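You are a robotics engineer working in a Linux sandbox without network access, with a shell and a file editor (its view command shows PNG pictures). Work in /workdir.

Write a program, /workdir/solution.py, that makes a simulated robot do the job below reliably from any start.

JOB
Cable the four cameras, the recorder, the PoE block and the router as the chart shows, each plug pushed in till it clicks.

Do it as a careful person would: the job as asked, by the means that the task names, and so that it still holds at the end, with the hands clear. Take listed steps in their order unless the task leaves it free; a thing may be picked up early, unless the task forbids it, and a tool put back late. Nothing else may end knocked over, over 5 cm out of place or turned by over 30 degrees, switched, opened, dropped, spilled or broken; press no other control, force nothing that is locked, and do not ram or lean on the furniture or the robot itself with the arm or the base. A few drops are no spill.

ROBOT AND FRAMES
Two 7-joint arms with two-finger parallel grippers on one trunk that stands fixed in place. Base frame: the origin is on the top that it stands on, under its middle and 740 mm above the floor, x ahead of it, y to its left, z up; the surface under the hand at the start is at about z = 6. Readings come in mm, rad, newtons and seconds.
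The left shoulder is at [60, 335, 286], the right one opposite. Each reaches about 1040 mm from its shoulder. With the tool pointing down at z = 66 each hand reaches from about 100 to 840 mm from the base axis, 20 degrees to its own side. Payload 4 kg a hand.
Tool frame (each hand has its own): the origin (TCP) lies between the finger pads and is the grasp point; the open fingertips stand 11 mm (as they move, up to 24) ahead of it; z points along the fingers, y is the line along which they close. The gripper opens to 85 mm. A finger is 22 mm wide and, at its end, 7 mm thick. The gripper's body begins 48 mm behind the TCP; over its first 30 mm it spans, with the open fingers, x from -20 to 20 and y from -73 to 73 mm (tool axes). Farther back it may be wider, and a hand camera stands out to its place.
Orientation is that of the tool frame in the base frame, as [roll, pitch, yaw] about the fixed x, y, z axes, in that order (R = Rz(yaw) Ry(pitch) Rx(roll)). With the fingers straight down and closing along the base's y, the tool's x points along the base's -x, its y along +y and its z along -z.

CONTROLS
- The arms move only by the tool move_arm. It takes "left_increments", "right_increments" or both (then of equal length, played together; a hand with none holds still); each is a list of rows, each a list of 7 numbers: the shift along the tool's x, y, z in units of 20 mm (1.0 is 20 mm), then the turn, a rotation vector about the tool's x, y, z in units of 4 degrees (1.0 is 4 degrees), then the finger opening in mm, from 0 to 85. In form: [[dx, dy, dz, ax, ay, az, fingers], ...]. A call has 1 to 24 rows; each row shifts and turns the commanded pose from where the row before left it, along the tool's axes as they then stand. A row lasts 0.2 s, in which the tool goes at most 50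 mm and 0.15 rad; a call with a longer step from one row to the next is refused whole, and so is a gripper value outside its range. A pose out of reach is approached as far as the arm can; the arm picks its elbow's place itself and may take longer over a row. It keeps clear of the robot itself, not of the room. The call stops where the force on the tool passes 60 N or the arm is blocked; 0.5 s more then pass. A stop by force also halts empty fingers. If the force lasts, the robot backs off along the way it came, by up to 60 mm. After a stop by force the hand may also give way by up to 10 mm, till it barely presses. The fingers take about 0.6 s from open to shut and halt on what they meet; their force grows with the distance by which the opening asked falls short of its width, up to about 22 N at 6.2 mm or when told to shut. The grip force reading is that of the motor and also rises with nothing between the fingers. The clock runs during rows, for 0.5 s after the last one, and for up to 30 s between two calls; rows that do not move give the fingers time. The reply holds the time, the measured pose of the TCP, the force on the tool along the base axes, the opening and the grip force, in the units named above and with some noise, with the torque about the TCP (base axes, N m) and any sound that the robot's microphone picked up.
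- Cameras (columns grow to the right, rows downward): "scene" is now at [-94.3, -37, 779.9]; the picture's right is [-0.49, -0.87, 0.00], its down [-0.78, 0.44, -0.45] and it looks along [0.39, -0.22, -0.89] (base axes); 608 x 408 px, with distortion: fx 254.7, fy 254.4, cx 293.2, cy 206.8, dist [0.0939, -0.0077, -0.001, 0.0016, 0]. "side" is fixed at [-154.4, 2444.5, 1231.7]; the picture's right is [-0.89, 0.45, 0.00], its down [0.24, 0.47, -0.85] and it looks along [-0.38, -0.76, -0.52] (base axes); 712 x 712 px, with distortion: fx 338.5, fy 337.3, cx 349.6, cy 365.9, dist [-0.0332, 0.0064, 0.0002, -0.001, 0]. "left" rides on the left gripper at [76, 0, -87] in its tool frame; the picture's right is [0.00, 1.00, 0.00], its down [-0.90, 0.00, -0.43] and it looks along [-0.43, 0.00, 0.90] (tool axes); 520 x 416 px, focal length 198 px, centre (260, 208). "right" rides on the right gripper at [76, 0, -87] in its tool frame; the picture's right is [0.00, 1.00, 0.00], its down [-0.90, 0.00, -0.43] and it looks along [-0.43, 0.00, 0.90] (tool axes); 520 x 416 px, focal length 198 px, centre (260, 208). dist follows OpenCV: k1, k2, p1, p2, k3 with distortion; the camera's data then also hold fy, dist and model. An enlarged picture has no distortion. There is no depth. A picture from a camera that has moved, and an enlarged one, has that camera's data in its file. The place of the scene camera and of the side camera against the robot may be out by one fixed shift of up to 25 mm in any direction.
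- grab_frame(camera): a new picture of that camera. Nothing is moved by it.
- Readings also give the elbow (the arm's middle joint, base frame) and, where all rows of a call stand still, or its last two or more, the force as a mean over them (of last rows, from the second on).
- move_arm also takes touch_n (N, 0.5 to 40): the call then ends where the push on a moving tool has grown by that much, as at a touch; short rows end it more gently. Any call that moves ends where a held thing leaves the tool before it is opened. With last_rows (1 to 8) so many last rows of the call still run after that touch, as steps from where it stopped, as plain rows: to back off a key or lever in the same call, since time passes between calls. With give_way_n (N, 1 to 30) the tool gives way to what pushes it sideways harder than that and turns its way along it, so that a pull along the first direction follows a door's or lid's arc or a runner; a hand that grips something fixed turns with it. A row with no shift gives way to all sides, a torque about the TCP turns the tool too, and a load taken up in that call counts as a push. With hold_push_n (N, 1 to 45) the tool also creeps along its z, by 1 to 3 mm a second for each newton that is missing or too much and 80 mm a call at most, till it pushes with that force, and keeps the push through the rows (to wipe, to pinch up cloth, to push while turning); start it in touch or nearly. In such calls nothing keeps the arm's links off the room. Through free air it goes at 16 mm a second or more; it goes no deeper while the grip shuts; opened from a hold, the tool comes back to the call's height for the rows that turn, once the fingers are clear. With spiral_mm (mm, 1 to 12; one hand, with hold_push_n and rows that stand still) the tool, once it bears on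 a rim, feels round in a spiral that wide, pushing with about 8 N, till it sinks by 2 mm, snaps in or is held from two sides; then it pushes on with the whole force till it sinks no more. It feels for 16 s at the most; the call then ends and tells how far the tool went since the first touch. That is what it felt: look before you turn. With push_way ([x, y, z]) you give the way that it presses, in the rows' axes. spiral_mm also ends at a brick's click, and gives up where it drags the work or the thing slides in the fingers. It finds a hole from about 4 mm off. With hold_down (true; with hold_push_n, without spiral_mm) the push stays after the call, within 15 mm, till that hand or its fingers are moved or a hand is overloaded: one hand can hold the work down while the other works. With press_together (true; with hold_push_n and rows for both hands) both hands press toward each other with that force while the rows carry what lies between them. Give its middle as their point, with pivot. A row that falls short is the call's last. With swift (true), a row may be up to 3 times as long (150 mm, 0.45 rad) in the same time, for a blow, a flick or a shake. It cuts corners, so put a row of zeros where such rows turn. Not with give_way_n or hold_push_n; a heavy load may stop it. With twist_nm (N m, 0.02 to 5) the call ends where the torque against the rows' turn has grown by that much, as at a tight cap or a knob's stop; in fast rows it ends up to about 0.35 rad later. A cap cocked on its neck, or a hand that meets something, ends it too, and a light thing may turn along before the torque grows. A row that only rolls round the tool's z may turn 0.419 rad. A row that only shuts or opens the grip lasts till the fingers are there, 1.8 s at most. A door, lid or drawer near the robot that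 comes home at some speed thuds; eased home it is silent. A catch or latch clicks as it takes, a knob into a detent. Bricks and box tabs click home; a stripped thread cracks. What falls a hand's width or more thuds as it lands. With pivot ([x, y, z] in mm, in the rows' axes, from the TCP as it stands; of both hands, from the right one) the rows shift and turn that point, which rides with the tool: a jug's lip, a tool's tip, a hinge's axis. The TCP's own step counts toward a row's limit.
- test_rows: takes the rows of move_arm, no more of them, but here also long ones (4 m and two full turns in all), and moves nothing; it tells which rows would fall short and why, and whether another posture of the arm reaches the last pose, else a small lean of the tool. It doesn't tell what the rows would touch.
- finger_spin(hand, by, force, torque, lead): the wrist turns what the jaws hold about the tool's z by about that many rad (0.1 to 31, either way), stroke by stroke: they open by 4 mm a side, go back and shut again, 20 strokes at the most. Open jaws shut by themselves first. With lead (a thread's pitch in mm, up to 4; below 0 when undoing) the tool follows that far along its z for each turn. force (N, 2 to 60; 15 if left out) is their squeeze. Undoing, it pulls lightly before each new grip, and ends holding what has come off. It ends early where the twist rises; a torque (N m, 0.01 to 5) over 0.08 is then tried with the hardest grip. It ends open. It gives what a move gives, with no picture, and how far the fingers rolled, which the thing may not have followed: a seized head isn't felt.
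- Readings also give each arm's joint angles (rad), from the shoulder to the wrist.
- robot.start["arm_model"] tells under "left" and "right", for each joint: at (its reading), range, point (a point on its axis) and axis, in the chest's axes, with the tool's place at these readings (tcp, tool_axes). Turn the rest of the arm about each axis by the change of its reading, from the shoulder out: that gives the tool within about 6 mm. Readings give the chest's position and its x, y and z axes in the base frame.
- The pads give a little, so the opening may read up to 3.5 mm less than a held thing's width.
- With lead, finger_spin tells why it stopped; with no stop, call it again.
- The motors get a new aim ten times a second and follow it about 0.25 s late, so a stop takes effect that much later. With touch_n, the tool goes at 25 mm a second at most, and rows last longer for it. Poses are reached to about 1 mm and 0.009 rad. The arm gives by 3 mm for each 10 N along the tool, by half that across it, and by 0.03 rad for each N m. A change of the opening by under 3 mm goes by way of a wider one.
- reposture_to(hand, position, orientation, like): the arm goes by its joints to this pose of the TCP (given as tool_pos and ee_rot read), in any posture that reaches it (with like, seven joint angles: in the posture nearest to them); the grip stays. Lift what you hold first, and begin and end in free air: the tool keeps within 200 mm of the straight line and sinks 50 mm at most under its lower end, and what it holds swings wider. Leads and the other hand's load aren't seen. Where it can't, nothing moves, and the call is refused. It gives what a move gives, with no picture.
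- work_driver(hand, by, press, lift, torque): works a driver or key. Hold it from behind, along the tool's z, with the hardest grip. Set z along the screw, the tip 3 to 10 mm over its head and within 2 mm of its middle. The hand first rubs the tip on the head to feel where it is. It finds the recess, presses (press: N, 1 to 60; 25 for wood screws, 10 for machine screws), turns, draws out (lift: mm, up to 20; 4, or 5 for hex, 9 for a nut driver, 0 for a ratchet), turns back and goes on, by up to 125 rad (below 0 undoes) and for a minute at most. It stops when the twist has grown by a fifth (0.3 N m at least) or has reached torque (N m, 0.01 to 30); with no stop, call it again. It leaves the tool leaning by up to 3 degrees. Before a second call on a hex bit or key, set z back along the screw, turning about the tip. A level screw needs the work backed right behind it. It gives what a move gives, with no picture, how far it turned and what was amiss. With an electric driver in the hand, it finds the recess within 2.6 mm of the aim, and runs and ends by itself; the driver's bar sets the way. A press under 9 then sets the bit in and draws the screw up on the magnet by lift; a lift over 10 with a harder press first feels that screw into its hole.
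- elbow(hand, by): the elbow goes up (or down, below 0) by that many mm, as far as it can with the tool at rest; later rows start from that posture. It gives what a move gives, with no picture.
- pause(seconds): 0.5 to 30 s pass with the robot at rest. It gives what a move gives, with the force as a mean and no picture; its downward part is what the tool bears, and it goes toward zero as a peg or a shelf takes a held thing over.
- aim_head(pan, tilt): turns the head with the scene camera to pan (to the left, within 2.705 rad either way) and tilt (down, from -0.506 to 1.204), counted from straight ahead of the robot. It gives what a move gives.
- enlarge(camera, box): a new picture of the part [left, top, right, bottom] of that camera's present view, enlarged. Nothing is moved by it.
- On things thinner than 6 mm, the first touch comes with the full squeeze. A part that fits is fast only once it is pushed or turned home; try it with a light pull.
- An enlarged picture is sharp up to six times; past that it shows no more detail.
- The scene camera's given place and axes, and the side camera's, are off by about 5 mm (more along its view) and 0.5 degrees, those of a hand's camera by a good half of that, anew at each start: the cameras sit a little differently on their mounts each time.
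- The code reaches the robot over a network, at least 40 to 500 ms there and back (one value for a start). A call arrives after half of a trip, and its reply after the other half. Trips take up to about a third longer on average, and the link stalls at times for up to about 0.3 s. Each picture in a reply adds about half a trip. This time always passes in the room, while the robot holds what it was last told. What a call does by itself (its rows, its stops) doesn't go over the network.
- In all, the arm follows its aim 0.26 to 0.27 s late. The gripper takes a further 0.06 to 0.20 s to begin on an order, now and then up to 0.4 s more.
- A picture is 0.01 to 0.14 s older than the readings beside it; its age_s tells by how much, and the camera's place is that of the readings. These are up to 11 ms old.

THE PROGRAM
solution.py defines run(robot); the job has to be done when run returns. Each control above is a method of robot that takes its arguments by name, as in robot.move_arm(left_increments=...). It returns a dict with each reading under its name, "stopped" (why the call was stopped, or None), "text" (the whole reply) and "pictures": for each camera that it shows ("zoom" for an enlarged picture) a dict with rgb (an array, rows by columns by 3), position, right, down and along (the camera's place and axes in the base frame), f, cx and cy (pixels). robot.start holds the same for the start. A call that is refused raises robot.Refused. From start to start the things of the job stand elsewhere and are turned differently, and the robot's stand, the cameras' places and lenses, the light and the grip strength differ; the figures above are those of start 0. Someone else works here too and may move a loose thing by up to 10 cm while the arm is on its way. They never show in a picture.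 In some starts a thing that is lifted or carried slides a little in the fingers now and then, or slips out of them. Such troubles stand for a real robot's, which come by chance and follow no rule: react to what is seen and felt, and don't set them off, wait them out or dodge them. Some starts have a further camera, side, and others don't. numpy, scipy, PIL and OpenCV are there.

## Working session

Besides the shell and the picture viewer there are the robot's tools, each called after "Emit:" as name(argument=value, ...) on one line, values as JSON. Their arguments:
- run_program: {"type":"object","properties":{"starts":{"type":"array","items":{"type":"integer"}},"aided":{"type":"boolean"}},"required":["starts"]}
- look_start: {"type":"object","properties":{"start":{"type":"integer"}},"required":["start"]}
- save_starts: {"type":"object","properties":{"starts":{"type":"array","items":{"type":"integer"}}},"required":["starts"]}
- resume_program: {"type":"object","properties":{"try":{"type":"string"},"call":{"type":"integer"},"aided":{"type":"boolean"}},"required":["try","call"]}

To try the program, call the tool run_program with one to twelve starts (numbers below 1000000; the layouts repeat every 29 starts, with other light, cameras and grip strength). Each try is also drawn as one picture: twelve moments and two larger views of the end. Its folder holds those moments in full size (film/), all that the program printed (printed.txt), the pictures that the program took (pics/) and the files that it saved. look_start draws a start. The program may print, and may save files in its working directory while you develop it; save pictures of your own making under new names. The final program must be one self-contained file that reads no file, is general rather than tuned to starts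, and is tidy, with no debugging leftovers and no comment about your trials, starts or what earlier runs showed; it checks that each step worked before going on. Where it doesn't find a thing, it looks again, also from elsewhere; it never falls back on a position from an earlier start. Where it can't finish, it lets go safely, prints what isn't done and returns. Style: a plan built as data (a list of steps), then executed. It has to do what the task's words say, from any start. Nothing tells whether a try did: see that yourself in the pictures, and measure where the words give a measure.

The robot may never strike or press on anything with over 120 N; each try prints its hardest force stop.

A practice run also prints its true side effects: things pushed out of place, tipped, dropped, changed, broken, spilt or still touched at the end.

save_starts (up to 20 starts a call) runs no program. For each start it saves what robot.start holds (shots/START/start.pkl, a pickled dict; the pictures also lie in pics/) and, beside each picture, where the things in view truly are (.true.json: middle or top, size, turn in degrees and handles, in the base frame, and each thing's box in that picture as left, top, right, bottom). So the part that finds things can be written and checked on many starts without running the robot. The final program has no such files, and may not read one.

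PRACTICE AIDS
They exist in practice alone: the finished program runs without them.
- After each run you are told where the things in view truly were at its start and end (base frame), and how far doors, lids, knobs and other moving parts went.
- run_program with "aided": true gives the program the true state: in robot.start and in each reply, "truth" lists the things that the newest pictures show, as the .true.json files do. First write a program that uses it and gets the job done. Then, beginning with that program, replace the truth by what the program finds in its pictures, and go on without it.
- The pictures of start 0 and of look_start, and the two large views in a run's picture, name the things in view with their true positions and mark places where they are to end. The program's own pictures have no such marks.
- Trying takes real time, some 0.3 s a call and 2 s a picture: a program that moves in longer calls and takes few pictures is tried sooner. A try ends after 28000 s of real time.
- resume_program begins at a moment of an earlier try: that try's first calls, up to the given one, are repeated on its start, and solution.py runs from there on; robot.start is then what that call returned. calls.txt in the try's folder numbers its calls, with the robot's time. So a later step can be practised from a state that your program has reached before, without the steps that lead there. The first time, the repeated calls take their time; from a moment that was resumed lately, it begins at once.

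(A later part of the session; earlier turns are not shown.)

```bash
cd /workdir && cat src/a_base.py src/b_pattern.py
```

```text
"""Cables four cameras, a recorder, a PoE block and a router with six patch leads.

The hand cameras find everything. Lengths are in mm and, unless said otherwise, angles in degrees.
A thing's own frame has x along the way a plug goes in, y to the left and z up.
"""
import itertools
import pickle  #dev
import time  #dev
from collections import namedtuple

import cv2
import numpy as np
from scipy import ndimage
from scipy.optimize import least_squares
from scipy.spatial.transform import Rotation

X, Y, Z = np.eye(3)
DOWN = np.diag([-1.0, 1.0, -1.0])
LOG = []  #dev
def note(*a):  #dev
    with open('log.txt', 'a') as f:  #dev
        print('%6.1f' % (LOG[0].reply['time'] if LOG else 0), *[np.round(x, 2).tolist() if isinstance(x, (np.ndarray, float, np.floating)) else x for x in a], file=f)  #dev

def keep(view, name, **more):  #dev
    keep.n = getattr(keep, 'n', 0) + 1  #dev
    row = LOG[0].row  #dev
    pickle.dump(dict(view.kept, row=row and (row.p, row.R), truth=LOG[0].reply.get('truth'), **more), open('%03d_%s.pkl' % (keep.n, name.replace(' ', '')), 'wb'))  #dev


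class Trouble(Exception):
    """A step didn't work; the plan may try it again."""


# ---------------------------------------------------------------- geometry

def turn(axis, degrees):
    return Rotation.from_rotvec(np.radians(degrees) * np.asarray(axis, float)).as_matrix()


def angle_of(R):
    return np.degrees(np.arccos(np.clip((np.trace(R) - 1) / 2, -1, 1)))


def wrapped(degrees):
    return (degrees + 180) % 360 - 180


class Pose:
    def __init__(self, p=(0, 0, 0), R=np.eye(3)):
        self.p, self.R = np.array(p, float), R
    def __repr__(self):  #dev
        return '<%.1f %.1f %.1f | %.1f %.1f %.1f>' % (*self.p, *self.angles)  #dev

    @staticmethod
    def at(p, heading=0.0, dip=0.0, roll=0.0):
        return Pose(p, Rotation.from_euler('ZYX', [heading, dip, roll], degrees=True).as_matrix())

    @property
    def angles(self):
        """Heading, dip (nose down) and roll."""
        R = self.R
        return np.degrees([np.arctan2(R[1, 0], R[0, 0]), -np.arcsin(np.clip(R[2, 0], -1, 1)),
                           np.arctan2(R[2, 1], R[2, 2])])

    @property
    def heading(self):
        return self.angles[0]

    def __mul__(self, other):
        return Pose(self.p + self.R @ other.p, self.R @ other.R)

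    def __call__(self, points):
        return self.p + np.asarray(points, float) @ self.R.T

    def inverse(self):
        return Pose(-self.R.T @ self.p, self.R.T)

    def moved(self, x=0.0, y=0.0, z=0.0):
        """Shifted along the base's axes."""
        return Pose(self.p + [x, y, z], self.R)

    def ahead(self, x=0.0, y=0.0, z=0.0):
        """Shifted along its own axes."""
        return Pose(self([x, y, z]), self.R)

    def at_height(self, z):
        return self.moved(z=z - self.p[2])

    def level(self):
        return Pose.at(self.p, self.heading)

    def towards(self, goal, mm, degrees):
        """Even steps to the goal, none longer than mm or degrees."""
        swing = Rotation.from_matrix(self.R.T @ goal.R).as_rotvec()
        n = int(np.ceil(max(np.linalg.norm(goal.p - self.p) / mm, np.degrees(np.linalg.norm(swing)) / degrees, 1e-6)))
        parts = np.arange(1, n + 1) / n
        turns = Rotation.from_rotvec(np.outer(parts, swing)).as_matrix()
        return [Pose(self.p + (goal.p - self.p) * u, self.R @ r) for u, r in zip(parts, turns)]


def hand_at(p, heading=0.0, lean=0.0):
    """The fingers point down, or by lean along the heading; the camera trails behind them."""
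    return Pose(p, turn(Z, heading) @ turn(Y, -lean) @ DOWN)


class Chain:
    """An arm's kinematics, from the robot's own model of it."""

    def __init__(self, model, chest):
        self.at = np.array(model['at'])
        self.low, self.high = np.array(model['range']).T
        self.axes = np.array(model['axis'], float)
        self.axes /= np.linalg.norm(self.axes, axis=1)[:, None]
        self.points = np.vstack([model['point'], model['tcp']]) + chest
        self.tool = Rotation.from_matrix(np.array(model['tool_axes']).T).as_matrix()
        points, axes, upright = self.forward(np.zeros(7))
        self.signs, self.upright = np.sign(axes.sum(1)), upright.R
        self.shoulder = np.append(points[0, :2], points[1, 2])
        self.lengths = np.diff(points[1::2, 2])

    def forward(self, q):
        """The joints' points and axes, and the tool's pose."""
        R, t, points, axes = np.eye(3), np.zeros(3), [], []
        turns = Rotation.from_rotvec(self.axes * (q - self.at)[:, None]).as_matrix()
        for axis, point, r in zip(self.axes, self.points, turns):
            points.append(R @ point + t)
            axes.append(R @ axis)
            t, R = t + R @ (point - r @ point), R @ r
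        points.append(R @ self.points[7] + t)
        return np.array(points), np.array(axes), Pose(points[7], R @ self.tool)

    def posture(self, pose, swivel, flipped):
        """Joint angles for a pose, with the elbow swung from its top by swivel; None out of reach."""
        upper, fore, hand = self.lengths
        aim = pose.p.copy()
        for _ in range(3):
            wrist = aim - pose.R[:, 2] * hand - self.shoulder
            span = np.linalg.norm(wrist)
            bend = (span ** 2 - upper ** 2 - fore ** 2) / (2 * upper * fore)
            if abs(bend) > 0.99:
                return None
            way = wrist / span
            up = turn(way, swivel) @ (Z - way * way[2]) / np.hypot(*way[:2])
            along = (span ** 2 + upper ** 2 - fore ** 2) / (2 * span * upper)
            elbow = way * along + up * np.sqrt(1 - along ** 2)
            q = [np.arctan2(elbow[1], elbow[0]), np.arccos(elbow[2])]
            frame = Rotation.from_euler('ZY', q).as_matrix()
            q += [np.arctan2(wrist @ frame[:, 1], wrist @ frame[:, 0]), np.arccos(bend)]
            M = (frame @ Rotation.from_euler('ZY', q[2:]).as_matrix()).T @ pose.R @ self.upright.T
            q += [np.arctan2(M[1, 2], M[0, 2]), np.arccos(np.clip(M[2, 2], -1, 1)), np.arctan2(M[2, 1], -M[2, 0])]
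            if flipped:
                q[4:] = q[4] + np.pi, -q[5], q[6] + np.pi
            q = np.radians(wrapped(np.degrees(q) * self.signs))
            aim += pose.p - self.forward(q)[2].p
        return q

    def follow(self, q, route):
        """The postures that the arm passes through when its tool goes along the route."""
        points, axes, tool = self.forward(q)
        last = tool
        for goal in route:
            for step in last.towards(goal, 20, 6):
                for _ in range(2):
                    J = np.vstack([np.cross(axes, points[7] - points[:7]).T / 1000, axes.T])
                    miss = np.append((step.p - tool.p) / 1000, Rotation.from_matrix(step.R @ tool.R.T).as_rotvec())
                    q = q + J.T @ np.linalg.solve(J @ J.T + 1e-5 * np.eye(6), miss)
                    points, axes, tool = self.forward(q)
                yield q, points, tool, np.linalg.norm(step.p - tool.p)
            last = goal


# ---------------------------------------------------------------- pictures

CAMERA = Pose([76, 0, -87], np.array([[0, 1, 0], [-0.9028, 0, -0.43], [-0.43, 0, 0.9028]]).T)


def fingertips(opening):
    """How far the fingertips stand ahead of the tool's origin."""
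    return 24.5 - 13.5 * (opening / 85) ** 2


class View:
    """A hand camera's picture, placed in the base frame."""

    def __init__(self, picture, opening, correction=Pose(), shift=np.zeros(3)):
        axes = np.array([picture['right'], picture['down'], picture['along']], float).T
        self.given = Pose(picture['position'], Rotation.from_matrix(axes).as_matrix())
        self.camera = self.given.moved(*shift) * correction
        self.tool = self.given.moved(*shift) * CAMERA.inverse()
        self.picture, self.rgb, self.opening, self.blurred = picture, picture['rgb'], opening, {}
        self.kept = dict(pic=picture, opening=opening, corr=(correction.p, correction.R), shift=shift)  #dev
        self.f, self.centre = picture['f'], np.array([picture['cx'], picture['cy']]) - 0.5

    def project(self, points):
        seen = (points - self.camera.p) @ self.camera.R
        return seen[..., :2] / np.maximum(seen[..., 2:], 1.0) * self.f + self.centre

    def cast(self, pixels, z):
        """Where the pixels' rays meet the level z."""
        flat = (np.asarray(pixels, float) - self.centre) / self.f
        rays = np.concatenate([flat, np.ones(flat.shape[:-1] + (1,))], -1) @ self.camera.R.T
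        return self.camera.p + rays * (z - self.camera.p[2]) / rays[..., 2:]

    def sample(self, image, points):
        uv = self.project(points).astype(np.float32)
        return cv2.remap(image, uv[..., 0], uv[..., 1], cv2.INTER_LINEAR, borderMode=cv2.BORDER_REPLICATE)

    def shows(self, points):
        """Which points lie in the picture and aren't behind the fingers."""
        uv = self.project(points)
        shown = (uv > 0).all(-1) & (uv < np.array(self.rgb.shape[1::-1]) - 1).all(-1)
        eye = self.tool.inverse()(self.camera.p)
        ray = self.tool.inverse()(points) - eye
        for side in (11.0, -11.0):
            part = (side - eye[0]) / np.minimum(ray[..., 0], -1e-6)
            behind_tip = fingertips(self.opening) + 1 - (eye[2] + part * ray[..., 2])
            beside = np.abs(eye[1] + part * ray[..., 1]) - self.opening / 2
            shown &= (part > 1) | (behind_tip < 0) | (beside > 10 + behind_tip) | ((beside < -1) & (behind_tip < 55))
        return shown

    def logs(self, blur=0.0):
        """Logarithms of red, green and blue: their differences don't depend on the light."""
        blur = round(blur, 1)
        if blur not in self.blurred:
            image = self.rgb.astype(np.float32)
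            self.blurred[blur] = np.log((cv2.GaussianBlur(image, (0, 0), blur) if blur else image) + 10)
        return self.blurred[blur]


class Plan:
    """A picture of a level as seen from above: rows run along x, columns along y."""

    def __init__(self, low, high, z, grain):
        self.low, self.grain = np.array(low, float), grain
        x, y = np.meshgrid(np.arange(low[0], high[0], grain), np.arange(low[1], high[1], grain), indexing='ij')
        self.points = np.stack([x, y, np.full_like(x, z)], -1)

    def cell(self, points):
        return (np.asarray(points)[..., :2] - self.low) / self.grain

    def of(self, view):
        return view.sample(view.logs(), self.points), view.shows(self.points)


BRIGHT = np.array([1.0, 1.0, 1.0]) / 3
YELLOW = np.array([0.5, 0.5, -1.0])
BLUE = np.array([-1.0, 0.0, 1.0])


class Pattern:
    """The edges of a thing, each with the change of colour that one expects when crossing it inwards."""

    def __init__(self):
        self.points, self.inward, self.facing, self.cues = (np.zeros((0, 3)) for _ in range(4))

    def edge(self, start, end, inward, facing, cue, spacing):
        n = max(2, round(np.linalg.norm(np.subtract(end, start)) / spacing))
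        points = start + np.outer((np.arange(n) + 0.5) / n, np.subtract(end, start))
        self.points = np.vstack([self.points, points])
        self.inward = np.vstack([self.inward, np.tile(inward, (n, 1))])
        self.facing = np.vstack([self.facing, np.tile(facing, (n, 1))])
        self.cues = np.vstack([self.cues, np.tile(cue, (n, 1))])
        return self

    def panel(self, x, y, z, cue, spacing, sides='+-lr'):
        """A rectangle on top (z is a number) or in front (x is a number); the other two are ranges.

        Its sides are l and r along y, and + and - along the other range.
        """
        on_top = np.ndim(z) == 0
        way, facing, span = (X, Z, x) if on_top else (Z, -X, z)
        level = Z * z if on_top else X * x
        for side, value, inward in (('-', span[0], way), ('+', span[1], -way)):
            if side in sides:
                self.edge(level + way * value + Y * y[0], level + way * value + Y * y[1], inward, facing, cue, spacing)
        for side, value, inward in (('r', y[0], Y), ('l', y[1], -Y)):
            if side in sides:
                self.edge(level + Y * value + way * span[0], level + Y * value + way * span[1], inward, facing, cue, spacing)
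        return self

    def scores(self, views, pose, changes, gap):
        """How well the views agree, from -1 to 1, with the pose changed by each (x, y, z, roll, dip, heading)."""
        middle = self.points.mean(0)
        turns = pose.R @ Rotation.from_rotvec(np.radians(changes[:, 3:])).as_matrix()
        middles = pose(middle + changes[:, :3])[:, None]
        total = np.zeros(len(changes))
        for view in views:
            sight = pose.inverse()(view.camera.p) - self.points
            seen = (sight * self.facing).sum(1) > 0.1 * np.linalg.norm(sight, axis=1)
            if not seen.any():
                continue
            pixel = np.linalg.norm(sight, axis=1).mean() / view.f
            image = view.logs(max(0.6, 0.5 * gap / pixel))
            inner, outer = (middles + (self.points - middle + side * gap * self.inward)[seen] @ turns.transpose(0, 2, 1)
                            for side in (1, -1))
            step = ((view.sample(image, inner) - view.sample(image, outer)) * self.cues[seen]).sum(-1)
            total += (step / (np.abs(step) + 0.2) * view.shows(inner)).mean(1)
        return total / len(views)

    def changed(self, pose, change):
        middle = self.points.mean(0)
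        swing = Rotation.from_rotvec(np.radians(change[3:])).as_matrix()
        return pose * Pose(middle + change[:3] - swing @ middle, swing)

    def fit(self, views, pose, ranges, gaps, samples=320):
        """The best pose within the ranges around the given one, and its score; each gap is a finer search."""
        random = np.random.default_rng(0)
        ranges = np.array(ranges, float)
        size = self.points.var(0)
        per_mm = np.append(np.ones(3), np.degrees(1 / np.sqrt(size.sum() - size + 1)))
        changes = random.uniform(-ranges, ranges, (samples * 5, 6))
        for gap in gaps:
            for spread in (0.8, 0.5, 0.3, 0.15):
                best = changes[np.argsort(-self.scores(views, pose, changes, gap))[:samples // 16]]
                noise = random.normal(0, np.minimum(ranges / 2, gap * per_mm) * spread, (samples, 6))
                noise[::16] = 0
                changes = np.clip(np.repeat(best, 16, 0) + noise, -ranges, ranges)
        scores = self.scores(views, pose, changes, gaps[-1])
        best = changes[np.argsort(-scores)[:12]]
        alike = (np.abs(best - best[0]) < gaps[-1] * per_mm).all(1)
        return self.changed(pose, best[alike].mean(0)), scores.max()

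    def edges_seen(self, view, pose, reach):
        """For the points whose edge shows within reach: their indices, pixels, and the edge's normal in mm a pixel."""
        steps = np.linspace(-reach, reach, 25)
        lines = pose(self.points[:, None] + steps[:, None] * self.inward[:, None])
        colours = np.exp(view.sample(view.logs(0.7), lines))
        slopes = np.gradient((colours / colours.mean(1, keepdims=True) * self.cues[:, None]).sum(-1), axis=1)
        weights = np.maximum(slopes - 0.6 * slopes.max(1, keepdims=True), 0) + 1e-9
        offsets = weights @ steps / weights.sum(1)
        sight = pose.inverse()(view.camera.p) - self.points
        good = np.flatnonzero((np.maximum(slopes, 0).sum(1) > 0.12) & (slopes.sum(1) > 0.06) & view.shows(lines[:, 12])
                              & (weights @ steps ** 2 / weights.sum(1) - offsets ** 2 < (reach / 3) ** 2)
                              & ((sight * self.facing).sum(1) > 0.1 * np.linalg.norm(sight, axis=1)))
        points = (self.points + offsets[:, None] * self.inward)[good]
        pixels = view.project(pose(points))
        along = view.project(pose(points + np.cross(self.inward, self.facing)[good])) - pixels
        normals = along[:, ::-1] * [1, -1] / np.linalg.norm(along, axis=1, keepdims=True)
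        return good, pixels, normals * np.linalg.norm(sight[good], axis=1, keepdims=True) / view.f

    def refine(self, views, pose, expected, doubts, reaches=(0.9, 0.5)):
        """Lays the edges on those in the views, weighed against an expected pose with its six doubts.

        Gives the pose, and the share of the edges that agree with it.
        """
        middle = self.points.mean(0)

        def misses(change):
            moved = self.changed(pose, change)
            off = expected.inverse() * moved
            turned = np.degrees(Rotation.from_matrix(off.R).as_rotvec())
            edges = [((view.project(moved(self.points[good])) - pixels) * normals).sum(1) / 0.2
                     for view, (good, pixels, normals) in zip(views, seen)]
            edges = np.concatenate(edges)
            return np.concatenate([np.append(off(middle) - middle, turned) / doubts, edges / (1 + edges ** 2) ** 0.25])

        for reach in reaches:
            seen = [self.edges_seen(view, pose, reach) for view in views]
            result = least_squares(misses, np.zeros(6))
            pose = self.changed(pose, result.x)
        return pose, (np.abs(result.fun[6:]) < 1).sum() / (len(self.points) * len(views))
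```

```bash
cd /workdir && cat src/c_things.py src/c_plugs.py src/c_sockets.py
```

```text
# ---------------------------------------------------------------- the things on the bench
# The row of devices has its origin on the bench, under the recorder's port PoE 1.

RECORDER_TOP = 41.2
RECORDER_MARKS = np.array([[3.5, y, RECORDER_TOP] for y in (0, -32, -64, -96, -160)])

ROW = (Pattern()
       .panel((0, 152), (-184, 24), RECORDER_TOP, -BRIGHT, 12)
       .panel((0, 92), (-317, -209), 34.0, BRIGHT, 10)
       .panel((0, 80), (-453, -341), 34.0, BLUE - BRIGHT, 10))

MARKS = Pattern()
for mark in RECORDER_MARKS:
    MARKS.panel((mark[0] - 2.1, mark[0] + 2.1), (mark[1] - 1.6, mark[1] + 1.6), RECORDER_TOP, BRIGHT, 1.0)

PORTS = {'camera A': (0, 204, 14.2), 'recorder PoE 1': (0, 0, 16.2), 'recorder PoE 2': (0, -32, 16.2),
         'recorder PoE 3': (0, -64, 16.2), 'recorder LAN': (0, -160, 16.2), 'router 1': (0, -232, 16.2),
         'router 2': (0, -264, 16.2), 'PoE block uplink': (0, -366, 16.2), 'PoE block 1': (0, -404, 16.2),
         'camera D': (0, -530, 14.2)}
OPENING = Pattern().panel(0, (-6.3, 6.3), (-4.1, 7.0), -BRIGHT, 1.0)

# What stands about the row and has to be kept clear of: a box's lowest and highest corner, and a radius around it.
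FAR = 2000
OBSTACLES = np.array([
    (-FAR, -FAR, -FAR, FAR, -640, FAR, 0),    # side wall
    (340, -FAR, -FAR, FAR, FAR, FAR, 0),      # back wall
    (-FAR, -FAR, -FAR, FAR, FAR, 0, 0),       # bench
    (195, -520, 0, FAR, 0, 360, 0),           # chart
    (175, 18, 0, FAR, 165, 132, 0),           # bullet cameras
    (65, 204, 0, 65, 204, 15, 43),            # dome camera A: foot, ball and port
    (65, 204, 0, 65, 204, 59, 34),
    (0, 192, 0, 30, 216, 27, 0),
    (65, -530, 0, 65, -530, 15, 43),          # dome camera D
    (65, -530, 0, 65, -530, 59, 34),
    (0, -542, 0, 30, -518, 27, 0),
    (0, -455, 0, 152, 24, 42, 0),             # recorder, router and PoE block
    (20, 385, 0, FAR, FAR, 330, 0),           # the neighbouring job's chart
], float)


def room_at(points):
    """How far points in the row's frame are from the nearest obstacle."""
    points = np.asarray(points)[..., None, :]
    outside = np.maximum(np.maximum(OBSTACLES[:, :3] - points, points - OBSTACLES[:, 3:6]), 0)
    return (np.linalg.norm(outside, axis=-1) - OBSTACLES[:, 6]).min(-1)


def find_row(views):
    """The row's pose and a score, from wide views."""
    grid = np.array([(x, y, 0, 0, 0, 0) for x in range(250, 560, 6) for y in range(-250, 360, 6)], float)
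    best = grid[ROW.scores(views, Pose(), grid, 8.0).argmax()]
    return ROW.fit(views, Pose(best[:3]), (10, 10, 0, 0, 0, 5), (5.0, 2.5))


def find_marks(view, row, slack):
    """The white marks over the recorder's ports that the view shows, and their pixels."""
    pose, score = MARKS.fit([view], row, (slack, slack, 0, 0, 0, slack / 8), (1.6, 0.8))
    marks, pixels = [], []
    for mark in RECORDER_MARKS:
        centre = pose(mark)
        for _ in range(2):
            plan = Plan(centre[:2] - 3.2, centre[:2] + 3.25, centre[2], 0.1)
            light = view.sample(view.rgb, plan.points).mean(-1)
            dark, bright = np.percentile(light, [25, 90])
            weight = np.clip((light - dark) / (bright - dark + 1), 0.3, 0.7) - 0.3 + 1e-9
            centre = np.tensordot(weight, plan.points, 2) / weight.sum()
        if bright > 2 * dark and np.linalg.norm(centre - pose(mark)) < 1.2 and view.shows(plan.points).all():
            marks.append(mark)
            pixels.append(view.project(centre))
    note('marks', pose, score, len(marks))  #dev
    return np.reshape(marks, (-1, 3)), np.reshape(pixels, (-1, 2))


def calibrate(views, row):
    """How the camera really sits on its mount, and the row's pose, from views of the recorder's marks."""
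    def unpack(v):
        return Pose(v[:3], Rotation.from_rotvec(np.radians(v[3:6])).as_matrix()), Pose.at(v[6:9], v[9])

    def misses(v):
        correction, pose = unpack(v)
        rows = [v[:3] / 3, v[3:6] / 0.3, v[8:9] / 0.2]
        for view, (marks, pixels) in zip(views, sightings):
            view.camera = view.tool * CAMERA * correction
            rows.append((view.project(pose(marks)) - pixels).ravel() / 0.2)
        return np.concatenate(rows)

    values = [0] * 6 + [*row.p, row.heading]
    for slack in (12, 3):
        sightings = [find_marks(view, unpack(values)[1], slack) for view in views]
        values = least_squares(misses, values, loss='soft_l1').x
        miss = np.percentile(np.abs(misses(values)), 90) * 0.2
        note('calibration', values, miss)  #dev
    if miss > 0.8 or sum(len(marks) >= 3 for marks, _ in sightings) < len(views) - 1:
        raise Trouble("the recorder's marks weren't seen well")
    return unpack(values)


# ---------------------------------------------------------------- the leads
# A plug's origin is in its middle.

TIP, SEATED = 22.3, 13.5   # the plug's tip, and how far that goes into a port
BOOT = -3.5                # the middle of the block that the fingers hold

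# Each lead's colour against the bench's, as logarithms of red, green and blue, and the cue for its edges.
Colour = namedtuple('Colour', 'tint cue')
COLOURS = {'white': Colour((0.37, 0.34, 0.29), 2 * BRIGHT),
           'black': Colour((-1.0, -1.03, -1.06), -BRIGHT),
           'red': Colour((0.06, -0.78, -0.85), np.array([0.8, -0.4, -0.4])),
           'orange': Colour((0.25, -0.28, -0.79), np.array([0.7, 0.0, -0.7])),
           'pink': Colour((0.33, -0.11, 0.01), np.array([1.6, -1.2, -0.4])),
           'purple': Colour((-0.35, -0.67, -0.14), np.array([0.2, -1.4, 1.2]))}


def with_latch(pattern, spacing):
    pattern.edge((22.4, -2.6, 5.3), (22.4, 2.6, 5.3), -X, Z, BRIGHT, spacing / 2)
    for side in (1, -1):
        pattern.edge((12.3, side * 2.93, 5.5), (22, side * 2.93, 5.2), -side * Y, Z, BRIGHT, spacing)
        pattern.edge((11.9, side * 1.9, 5.6), (11.9, side * 2.7, 5.6), X, Z, BRIGHT, spacing / 2)
        pattern.edge((3.5, side * 1.6, 7.6), (11.5, side * 1.6, 5.9), -side * Y, Z, BRIGHT, spacing)
    return pattern.edge((2.7, -1.3, 7.6), (2.7, 1.3, 7.6), X, Z, BRIGHT, spacing / 3)


def with_ribs(pattern, cue, spacing):
    for side in (1, -1):
        pattern.edge((-11, side * 5.1, 0), (-22, side * 3.5, 0), -side * Y, Z, cue, spacing)
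        pattern.edge((-25, side * 2.35, 0), (-33, side * 2.35, 0), -side * Y, Z, cue, spacing)
    return pattern


def boot_pattern(colour, spacing, half_width=6.6, top=4.8):
    """A plug's coloured part, which looks much the same whichever way up it lies."""
    cue, pattern = COLOURS[colour].cue, Pattern()
    for side in (1, -1):
        pattern.edge((-7.5, side * half_width, top - 1.5), (3, side * half_width, top - 1.5), -side * Y, Z, cue, spacing * 0.7)
        pattern.edge((3.3, side * (half_width - 2), top), (3.3, side * (half_width - 0.6), top), -X, Z, cue, spacing / 4)
    return with_ribs(pattern, cue, spacing)


def plug_pattern(colour, spacing):
    return with_latch(boot_pattern(colour, spacing), spacing)


def held_pattern(colour):
    """What shows of a plug between the fingers, where its boot lies in their shade."""
    pattern = with_ribs(with_latch(Pattern(), 1.0), COLOURS[colour].cue, 2.5)
    for side in (1, -1):
        pattern.edge((3.3, side * 2.5, 4.8), (3.3, side * 5.0, 4.8), -X, Z, -BRIGHT, 0.6)
    return pattern


def lead_masks(view, plan):
    """Where on the plan each colour shows."""
    logs, shown = plan.of(view)
    coarse = max(1, round(1.5 / plan.grain))
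    levels = np.clip((logs[::coarse, ::coarse] - 2.3) * 75, 0, 255).astype(np.uint8)
    bench = cv2.resize(cv2.medianBlur(levels, 41), logs.shape[1::-1]) / 75 + 2.3
    misfits = []
    for tint in [(0, 0, 0), (-0.25, -0.25, -0.25), *(colour.tint for colour in COLOURS.values())]:
        off = logs - bench - tint
        misfits.append(off.var(-1) / 0.06 ** 2 + off.mean(-1) ** 2 / 0.2 ** 2)
    nearest = np.argmin(misfits, 0)
    return {name: (nearest == index) & shown for index, name in enumerate(COLOURS, 2)}


def find_plugs(view, plan, mask, colour):
    """(score, pose) for each plug of that colour that lies on the plan."""
    width = ndimage.distance_transform_edt(ndimage.binary_fill_holes(ndimage.binary_closing(mask, iterations=2))) * plan.grain
    peaks = np.argwhere((width == ndimage.maximum_filter(width, 13)) & (width > 3.9) & (width < 10))
    pattern, found = boot_pattern(colour, 2.0), []
    for peak in sorted(peaks, key=lambda cell: -width[tuple(cell)])[:12]:
        middle = plan.points[tuple(peak)]
        if any(np.linalg.norm(pose([BOOT, 0, 0]) - middle) < 9 for _, pose in found):
            continue
        guesses = [Pose.at(middle, heading).ahead(-BOOT) for heading in range(0, 360, 15)]
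        guess = max(guesses, key=lambda pose: pattern.scores([view], pose, np.zeros((1, 6)), 2.0)[0])
        pose, score = max((pattern.fit([view], way, (5, 4, 0, 0, 0, 15), (1.8, 1.1), 96)
                           for way in (guess, guess * Pose.at((2 * BOOT, 0, 0), 180))), key=lambda entry: entry[1])
        if score > 0.4:
            found.append((score, pose))
    return sorted(found, key=lambda entry: -entry[0])


# ---------------------------------------------------------------- the bullet cameras' loose sockets
# A socket's origin is in its face, on the line along which a plug goes in.

SOCKETS = {'camera B': 'B', 'camera C': 'C'}
SOCKET_AXIS = 8.6
LABEL = np.array([11.6, 0, 11.2])
SOCKET = (Pattern()
          .panel((LABEL[0] - 7.5, LABEL[0] + 7.5), (-7.5, 7.5), LABEL[2], YELLOW, 1.2)
          .edge((3, -8, 10.6), (3, 8, 10.6), X, Z, BRIGHT, 1.0))


def label_mask(view, plan):
    logs, shown = plan.of(view)
    logs = logs - np.median(logs[shown], 0)
    return (logs @ YELLOW > 0.55) & (logs[..., 0] - logs[..., 1] < 0.33) & shown


def letter_on(view, socket):
    """B has a bar across its middle, where C is open."""
    def shade(x, y):
        return view.sample(view.logs(), socket(LABEL + np.stack(np.meshgrid(x, y, [0]), -1)[:, :, 0]))[..., :2].mean()
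    paper, stem = shade([-4, 0, 4], [-5.5, 5.5]), shade([-2, 0, 2], [1.6, 2.2])
    note('letter', paper, stem, shade([0, 0.4, 0.8], [-1.4, -0.6, 0.2]))  #dev
    return 'B' if shade([0, 0.4, 0.8], [-1.4, -0.6, 0.2]) < (paper + stem) / 2 else 'C'


def find_sockets(view, row):
    """The poses of the sockets that lie with their labels up, by their letters."""
    plan = Plan(row.p[:2] + (-70, -20), row.p[:2] + (200, 182), SOCKET_AXIS + LABEL[2], 0.5)
    patches, count = ndimage.label(ndimage.binary_fill_holes(ndimage.binary_closing(label_mask(view, plan), iterations=2)))
    found = []
    for index in range(1, count + 1):
        points = plan.points[patches == index]
        if 90 < len(points) * plan.grain ** 2 < 400:
            guesses = [Pose.at(points.mean(0), heading).ahead(*-LABEL) for heading in range(0, 360, 10)]
            guess = max(guesses, key=lambda pose: SOCKET.scores([view], pose, np.zeros((1, 6)), 1.5)[0])
            pose, score = SOCKET.fit([view], guess, (2, 2, 0, 0, 0, 8), (1.5, 0.8), 96)
            note('socket', row.inverse() * pose, score)  #dev
            if score > 0.35:
                found.append((score, letter_on(view, pose), pose))
    return {letter: pose for _, letter, pose in sorted(found, key=lambda entry: entry[0])}
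```

```bash
cd /workdir && cat src/d_arm.py src/e_scene.py
```

```text
# ---------------------------------------------------------------- the arms

FRAME, FOCAL = np.array([520, 416]), 198.2
HAND_BALLS = np.array([[76, 0, -87, 25], [-30, 0, -120, 25], [45, 0, -165, 25], [0, 0, -125, 40],
                       [0, 38, -55, 22], [0, -38, -55, 22], [0, 20, -20, 15], [0, -20, -20, 15],
                       [0, 10, 10, 11], [0, -10, 10, 11]], float)
MAST_BALLS = np.array([[-z / 9, 0, z, 45] for z in range(0, 800, 60)], float)


def balls(points, tool):
    """The arm as balls (x, y, z, radius), from its shoulder to its hand."""
    joints = [points[1], points[3], points[5], tool([0, 0, -165])]
    links = np.vstack([np.linspace(a, b, n) for a, b, n in zip(joints, joints[1:], (7, 6, 4))])
    return np.vstack([np.column_stack([links, np.full(len(links), 46.0)]),
                      np.column_stack([tool(HAND_BALLS[:, :3]), HAND_BALLS[:, 3]])])


def gap_between(a, b):
    return (np.linalg.norm(a[:, None, :3] - b[None, :, :3], axis=2) - a[:, None, 3] - b[None, :, 3]).min()


def viewpoint(target, distance, heading=0.0, lean=0.0):
    """The hand's pose from which its camera sees the target well clear of the fingers."""
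    hand = hand_at((0, 0, 0), heading, lean)
    camera = hand * CAMERA
    return hand.moved(*(target - camera(distance * turn(X, 14) @ Z)))


class Arm:
    def __init__(self, cell, name):
        self.cell, self.name = cell, name
        self.chain = Chain(cell.reply['arm_model'][name], np.array(cell.reply['chest position']))
        self.side = np.sign(self.chain.shoulder[1])
        self.opening = float(np.clip(self.reading('opening'), 0, 85))
        self.correction, self.shift = Pose(), np.zeros(3)
        self.other, self.parked = None, False
        self.load = None   # the pose of what it holds, in the tool's frame

    def reading(self, what):
        return np.array(self.cell.reply[f'{self.name}_{what}'], float)

    @property
    def pose(self):
        return Pose(self.reading('tool_pos'), Rotation.from_euler('xyz', self.reading('ee_rot')).as_matrix())

    @property
    def joints(self):
        return self.reading('joint angles')

    def body(self, q=None):
        points, _, tool = self.chain.forward(self.joints if q is None else q)
        return balls(points, tool)

    # ------------------------------------------------------------ planning

    def pedestal(self):
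        return np.array([[*self.chain.shoulder[:2], z, 48] for z in range(40, 300, 60)])

    def margin(self, states, other):
        """The least room (mm) along the states, to the surroundings, the robot and the joints' ends."""
        least, hand = 40.0, len(HAND_BALLS)
        fixed = np.vstack([MAST_BALLS, self.other.pedestal(), other])
        own = self.pedestal()
        for q, points, tool, miss in states:
            body = balls(points, tool)[2:]
            ends = np.minimum(q - self.chain.low, self.chain.high - q) * [200, 200, 200, 500, 200, 200, 200]
            least = min(least, gap_between(body, fixed) - 10, gap_between(body[-hand - 4:], own) - 10,
                        40 - 10 * miss, ends.min() - 5)
            if self.cell.row is not None:
                gaps = room_at(self.cell.row.inverse()(body[:, :3])) - body[:, 3]
                least = min(least, gaps[:-hand].min() - 15, 40 + 10 * gaps[-hand:].min())
            if least < -30:
                break
        return least

    def swing(self, postures):
        """The states on the way through the postures, by the joints."""
        for start, end in zip(postures, postures[1:]):
            for q in np.linspace(start, end, 3 + int(np.abs(end - start).max() * 6))[1:]:
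                points, _, tool = self.chain.forward(q)
                yield q, points, tool, max(0.0, 110 - tool.p[2])

    def postures(self, route, other):
        """(margin, posture) for the postures at the route's start, the best for the whole route first."""
        found = []
        for swivel, flipped in itertools.product((-45, -30, -15, 0, 15, 30, 45), (True, False)):
            q = self.chain.posture(route[0], swivel, flipped)
            if q is not None:
                found.append((self.margin(self.chain.follow(q, route), other) - (swivel / 20) ** 2, q))
        return sorted(found, key=lambda entry: -entry[0])

    def can(self, route):
        """Whether some posture has room for the route, once the other arm is out of the way."""
        ends = (self.chain.posture(pose, 0, False) for pose in route)
        if not all(q is not None and q[3] < self.chain.high[3] - 0.04 for q in ends):
            return False
        return any(margin > 8 for margin, _ in self.postures(route, self.other.pedestal()))

    # ------------------------------------------------------------ moving

    def send(self, rows, **options):
        self.parked = False
        for first in range(0, len(rows), 24):
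            reply = self.cell.call('move_arm', **{f'{self.name}_increments': rows[first:first + 24]}, **options)
            if reply['stopped']:
                note('   stopped', self.name, reply['stopped'][:150], self.pose, self.reading('contact_force'))  #dev
                break
        return self.cell.reply

    def move(self, *route, mm=40, rest=0, opening=None, **options):
        """Goes along the route in straight lines, mm to a row, and then rests for some rows."""
        self.opening = self.opening if opening is None else float(opening)
        start = last = self.pose
        rows = []
        for goal in route:
            for step in start.towards(goal, mm, min(7.0, max(2.0, mm / 4))):
                change = last.inverse() * step
                shift = np.round(change.p / 20, 2)   # the robot takes rows to two decimals
                swing = np.round(np.degrees(Rotation.from_matrix(change.R).as_rotvec()) / 4, 2)
                rows.append([*shift.tolist(), *swing.tolist(), self.opening])
                last = last * Pose(shift * 20, Rotation.from_rotvec(np.radians(swing * 4)).as_matrix())
            start = goal
        return self.send(rows + [[0.0] * 6 + [self.opening]] * rest, **options)

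    def settle(self, goal, within=0.4, tries=3, mm=10):
        """Moves to the goal, and again while the arm stops short of it."""
        for _ in range(tries):
            self.move(goal, mm=mm, rest=1)
            if np.linalg.norm(self.pose.p - goal.p) < within:
                break

    def nudge(self, *route, force, mm=20):
        """Goes slowly along the route till it meets that force; tells whether it got to the end."""
        return not self.move(*route, mm=mm, touch_n=force)['stopped']

    def grip(self, opening, rows=4):
        self.move(opening=opening, rest=rows)
        return float(self.reading('opening'))

    def travel(self, *route, then=(), mm=40, opening=None):
        """Goes through free air along the route, in a posture that also suits the poses that come then."""
        other = self.other.body()
        margin = self.margin(self.chain.follow(self.joints, [*route, *then]), other)
        note('   travel', self.name, route[-1], 'margin', margin)  #dev
        if margin < 12:
            route = self.change_posture(route, then, margin, other)
        reply = self.move(*route, mm=mm, rest=1, opening=opening)
        if reply['stopped'] or np.linalg.norm(self.pose.p - route[-1].p) > 12:
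            raise Trouble(f'the {self.name} hand did not get where it was sent')

    def change_posture(self, route, then, margin, other):
        """Takes a better posture, high over the route's start, if there is one, and gives the route that is left."""
        here, choices = self.pose, []
        first = next((i for i, pose in enumerate(route) if np.linalg.norm((pose.p - here.p)[:2]) > 1), len(route) - 1)
        aloft = [q for _, q in self.postures([hand_at((400, self.side * 250, 480))], other)]
        for height, cost in ((140, 0), (280, 3)):
            start, station = (pose.at_height(max(pose.p[2], height)) for pose in (here, route[first]))
            rise = list(self.chain.follow(self.joints, [start]))
            risen, rising = rise[-1][0], self.margin(rise[2:], other) + 15
            for better, q in self.postures([station, *route[first:], *then], other)[:6]:
                by = [min(aloft, key=lambda via: np.linalg.norm(via - end)) for end in (risen, q)]
                for way in ([risen, q], [risen, by[0], q], [risen, *by, q]):
                    room = min(better, rising, self.margin(list(self.swing(way))[1:], other) + 8)
                    choices.append((min(room, 28) - cost - 3 * np.abs(np.diff(way, axis=0)).max(1).sum(), room, start, way))
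                    if room > min(better, 28) - 1:
                        break
            if any(room > 26 for _, room, _, _ in choices):
                break
        choices = [choice for choice in choices if choice[1] > max(margin + 4, 0)]
        if not choices:
            if margin < 0:
                raise Trouble(f'the {self.name} arm has no room for its way')
            return route
        _, room, start, way = max(choices, key=lambda choice: choice[0])
        note('   reposture', self.name, way[-1], len(way), room)  #dev
        self.move(start)
        for q in way[1:]:
            self.swing_to(q)
        return route[first:]

    def swing_to(self, q, splits=3):
        """Goes to the posture by the joints, in parts where the robot refuses the whole."""
        pose, half = self.chain.forward(q)[2], (self.joints + q) / 2
        path = np.array([tool.p for _, _, tool, _ in self.swing([self.joints, q])])
        chord = np.linspace(self.pose.p, pose.p, len(path) + 1)[1:]
        if np.linalg.norm(path - chord, axis=1).max() < 170 and path[:, 2].min() > chord[:, 2].min() - 40 or not splits:
            try:
                self.cell.call('reposture_to', hand=self.name, position=pose.p.tolist(), like=q.tolist(),
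                               orientation=Rotation.from_matrix(pose.R).as_euler('xyz').tolist())
                return
            except self.cell.robot.Refused as refusal:
                note('   refused', str(refusal)[:200])  #dev
                if not splits:
                    raise Trouble(f'the {self.name} arm could not change its posture') from refusal
        self.swing_to(half, splits - 1)
        self.swing_to(q, splits - 1)

    def park(self):
        """Goes up and out to its own side."""
        if not self.parked:
            risen = self.pose.at_height(max(self.pose.p[2], 150))
            spot = (350, 480, 380) if self.side > 0 else (370, -330, 380)
            goals = [hand_at(spot, heading) for heading in (0, -40, 40, -80, 80)]
            self.travel(risen, max(goals, key=lambda goal: min(25, self.margin(
                self.chain.follow(self.joints, [risen, goal]), self.other.body()))))
            self.parked = True

    # ------------------------------------------------------------ looking

    def view(self, picture):
        return View(picture, float(self.reading('opening')), self.correction, self.shift)

    def look(self, target, width):
        """An enlarged picture that spans about width (mm) at the target."""
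        seen = (self.pose * CAMERA * self.correction).inverse()(target)
        half = np.clip(width / np.linalg.norm(seen) * FOCAL / FRAME[0], 1 / 6, 1) * FRAME / 2
        middle = np.clip(seen[:2] / max(seen[2], 1.0) * FOCAL + FRAME / 2, half, FRAME - half)
        box = np.round(np.concatenate([middle - half, middle + half])).astype(int).tolist()
        return self.view(self.cell.call('enlarge', camera=self.name, box=box)['pictures']['zoom'])

    def learn_camera(self):
        """Looks at the recorder from several sides to learn how the camera sits, and where the row is."""
        row = self.cell.row
        middle = row(RECORDER_MARKS[[0, -1]].mean(0))
        poses = [hand_at(middle + offset, heading, lean) for offset, heading, lean in (
            ((40, 80, 110), 0, 0), ((20, 0, 75), -45, 0), ((10, 0, 95), 0, 14), ((20, 0, 75), 45, 0), ((40, -80, 110), 0, 0))]
        self.travel(self.pose.at_height(max(self.pose.p[2], 220)), poses[0].at_height(220), then=poses, opening=85)
        views, offsets = [], []
        for pose in poses:
            self.travel(pose)
            views.append(self.look(middle, 215))
            keep(views[-1], f'{self.name}_cal')  #dev
            offsets.append((self.pose * CAMERA).p - views[-1].given.p)
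        self.shift = np.mean(offsets, 0)
        self.correction, self.cell.row = calibrate([View(view.picture, 85, shift=self.shift) for view in views], row)


# ---------------------------------------------------------------- what lies on the bench

class Scene:
    """The leads that one view from above shows within a rectangle."""

    def __init__(self, view, row, low, high, grain):
        self.view, self.plan = view, Plan(low, high, 5.0, grain)
        spots = row.inverse()(self.plan.points)
        self.open = (room_at(spots + 20 * Z) > 2) & (spots[..., 1] < 330) & view.shows(self.plan.points)
        self.masks = {name: mask & self.open for name, mask in lead_masks(view, self.plan).items()}
        self.masks['white'] &= spots[..., 0] < -3   # farther back lie the cameras' own white cables

    def plugs(self, colour):
        return [pose for _, pose in find_plugs(self.view, self.plan, self.masks[colour], colour)]

    def pieces(self, colour):
        """The points of each unbroken piece of a lead, the largest first."""
        patches, count = ndimage.label(self.masks[colour], np.ones((3, 3)))
        sizes = np.bincount(patches.ravel())[1:] * self.plan.grain ** 2
        return [self.plan.points[patches == index + 1] for index in np.argsort(-sizes) if sizes[index] > 60]

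    def value(self, image, points):
        return ndimage.map_coordinates(image.astype(np.float32), np.moveaxis(self.plan.cell(points), -1, 0), order=1)

    def taken(self, but=None):
        """Where some lead lies."""
        mask = np.any([mask for name, mask in self.masks.items() if name != but], 0)
        size = max(2, round(2 / self.plan.grain))
        return ndimage.binary_opening(mask, np.ones((size, size)))

    def covered(self, pose, x, y, but=None):
        """How many square mm of a rectangle about the pose lie on leads."""
        spots = np.stack(np.meshgrid(np.arange(*x), np.arange(*y), [0]), -1)
        return self.value(self.taken(but), pose(spots)).sum()

    def trace(self, colour, plug):
        """Poses along the cable behind a plug, 5 mm apart and facing the plug."""
        middle = ndimage.gaussian_filter(self.masks[colour].astype(np.float32), 2 / self.plan.grain)
        poses = [plug.level().ahead(-22)]
        while len(poses) < 24:
            ways = [poses[-1] * Pose.at((0, 0, 0), bend) for bend in (0, -4, 4, -8, 8, -13, 13, -19, 19)]
            scores = [self.value(middle, way(np.outer([-4, -7, -10, -14, -18], X))).mean() for way in ways]
            if max(scores) < 0.2:
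                break
            poses.append(ways[np.argmax(scores)].ahead(-5))
        return poses[1:]
```

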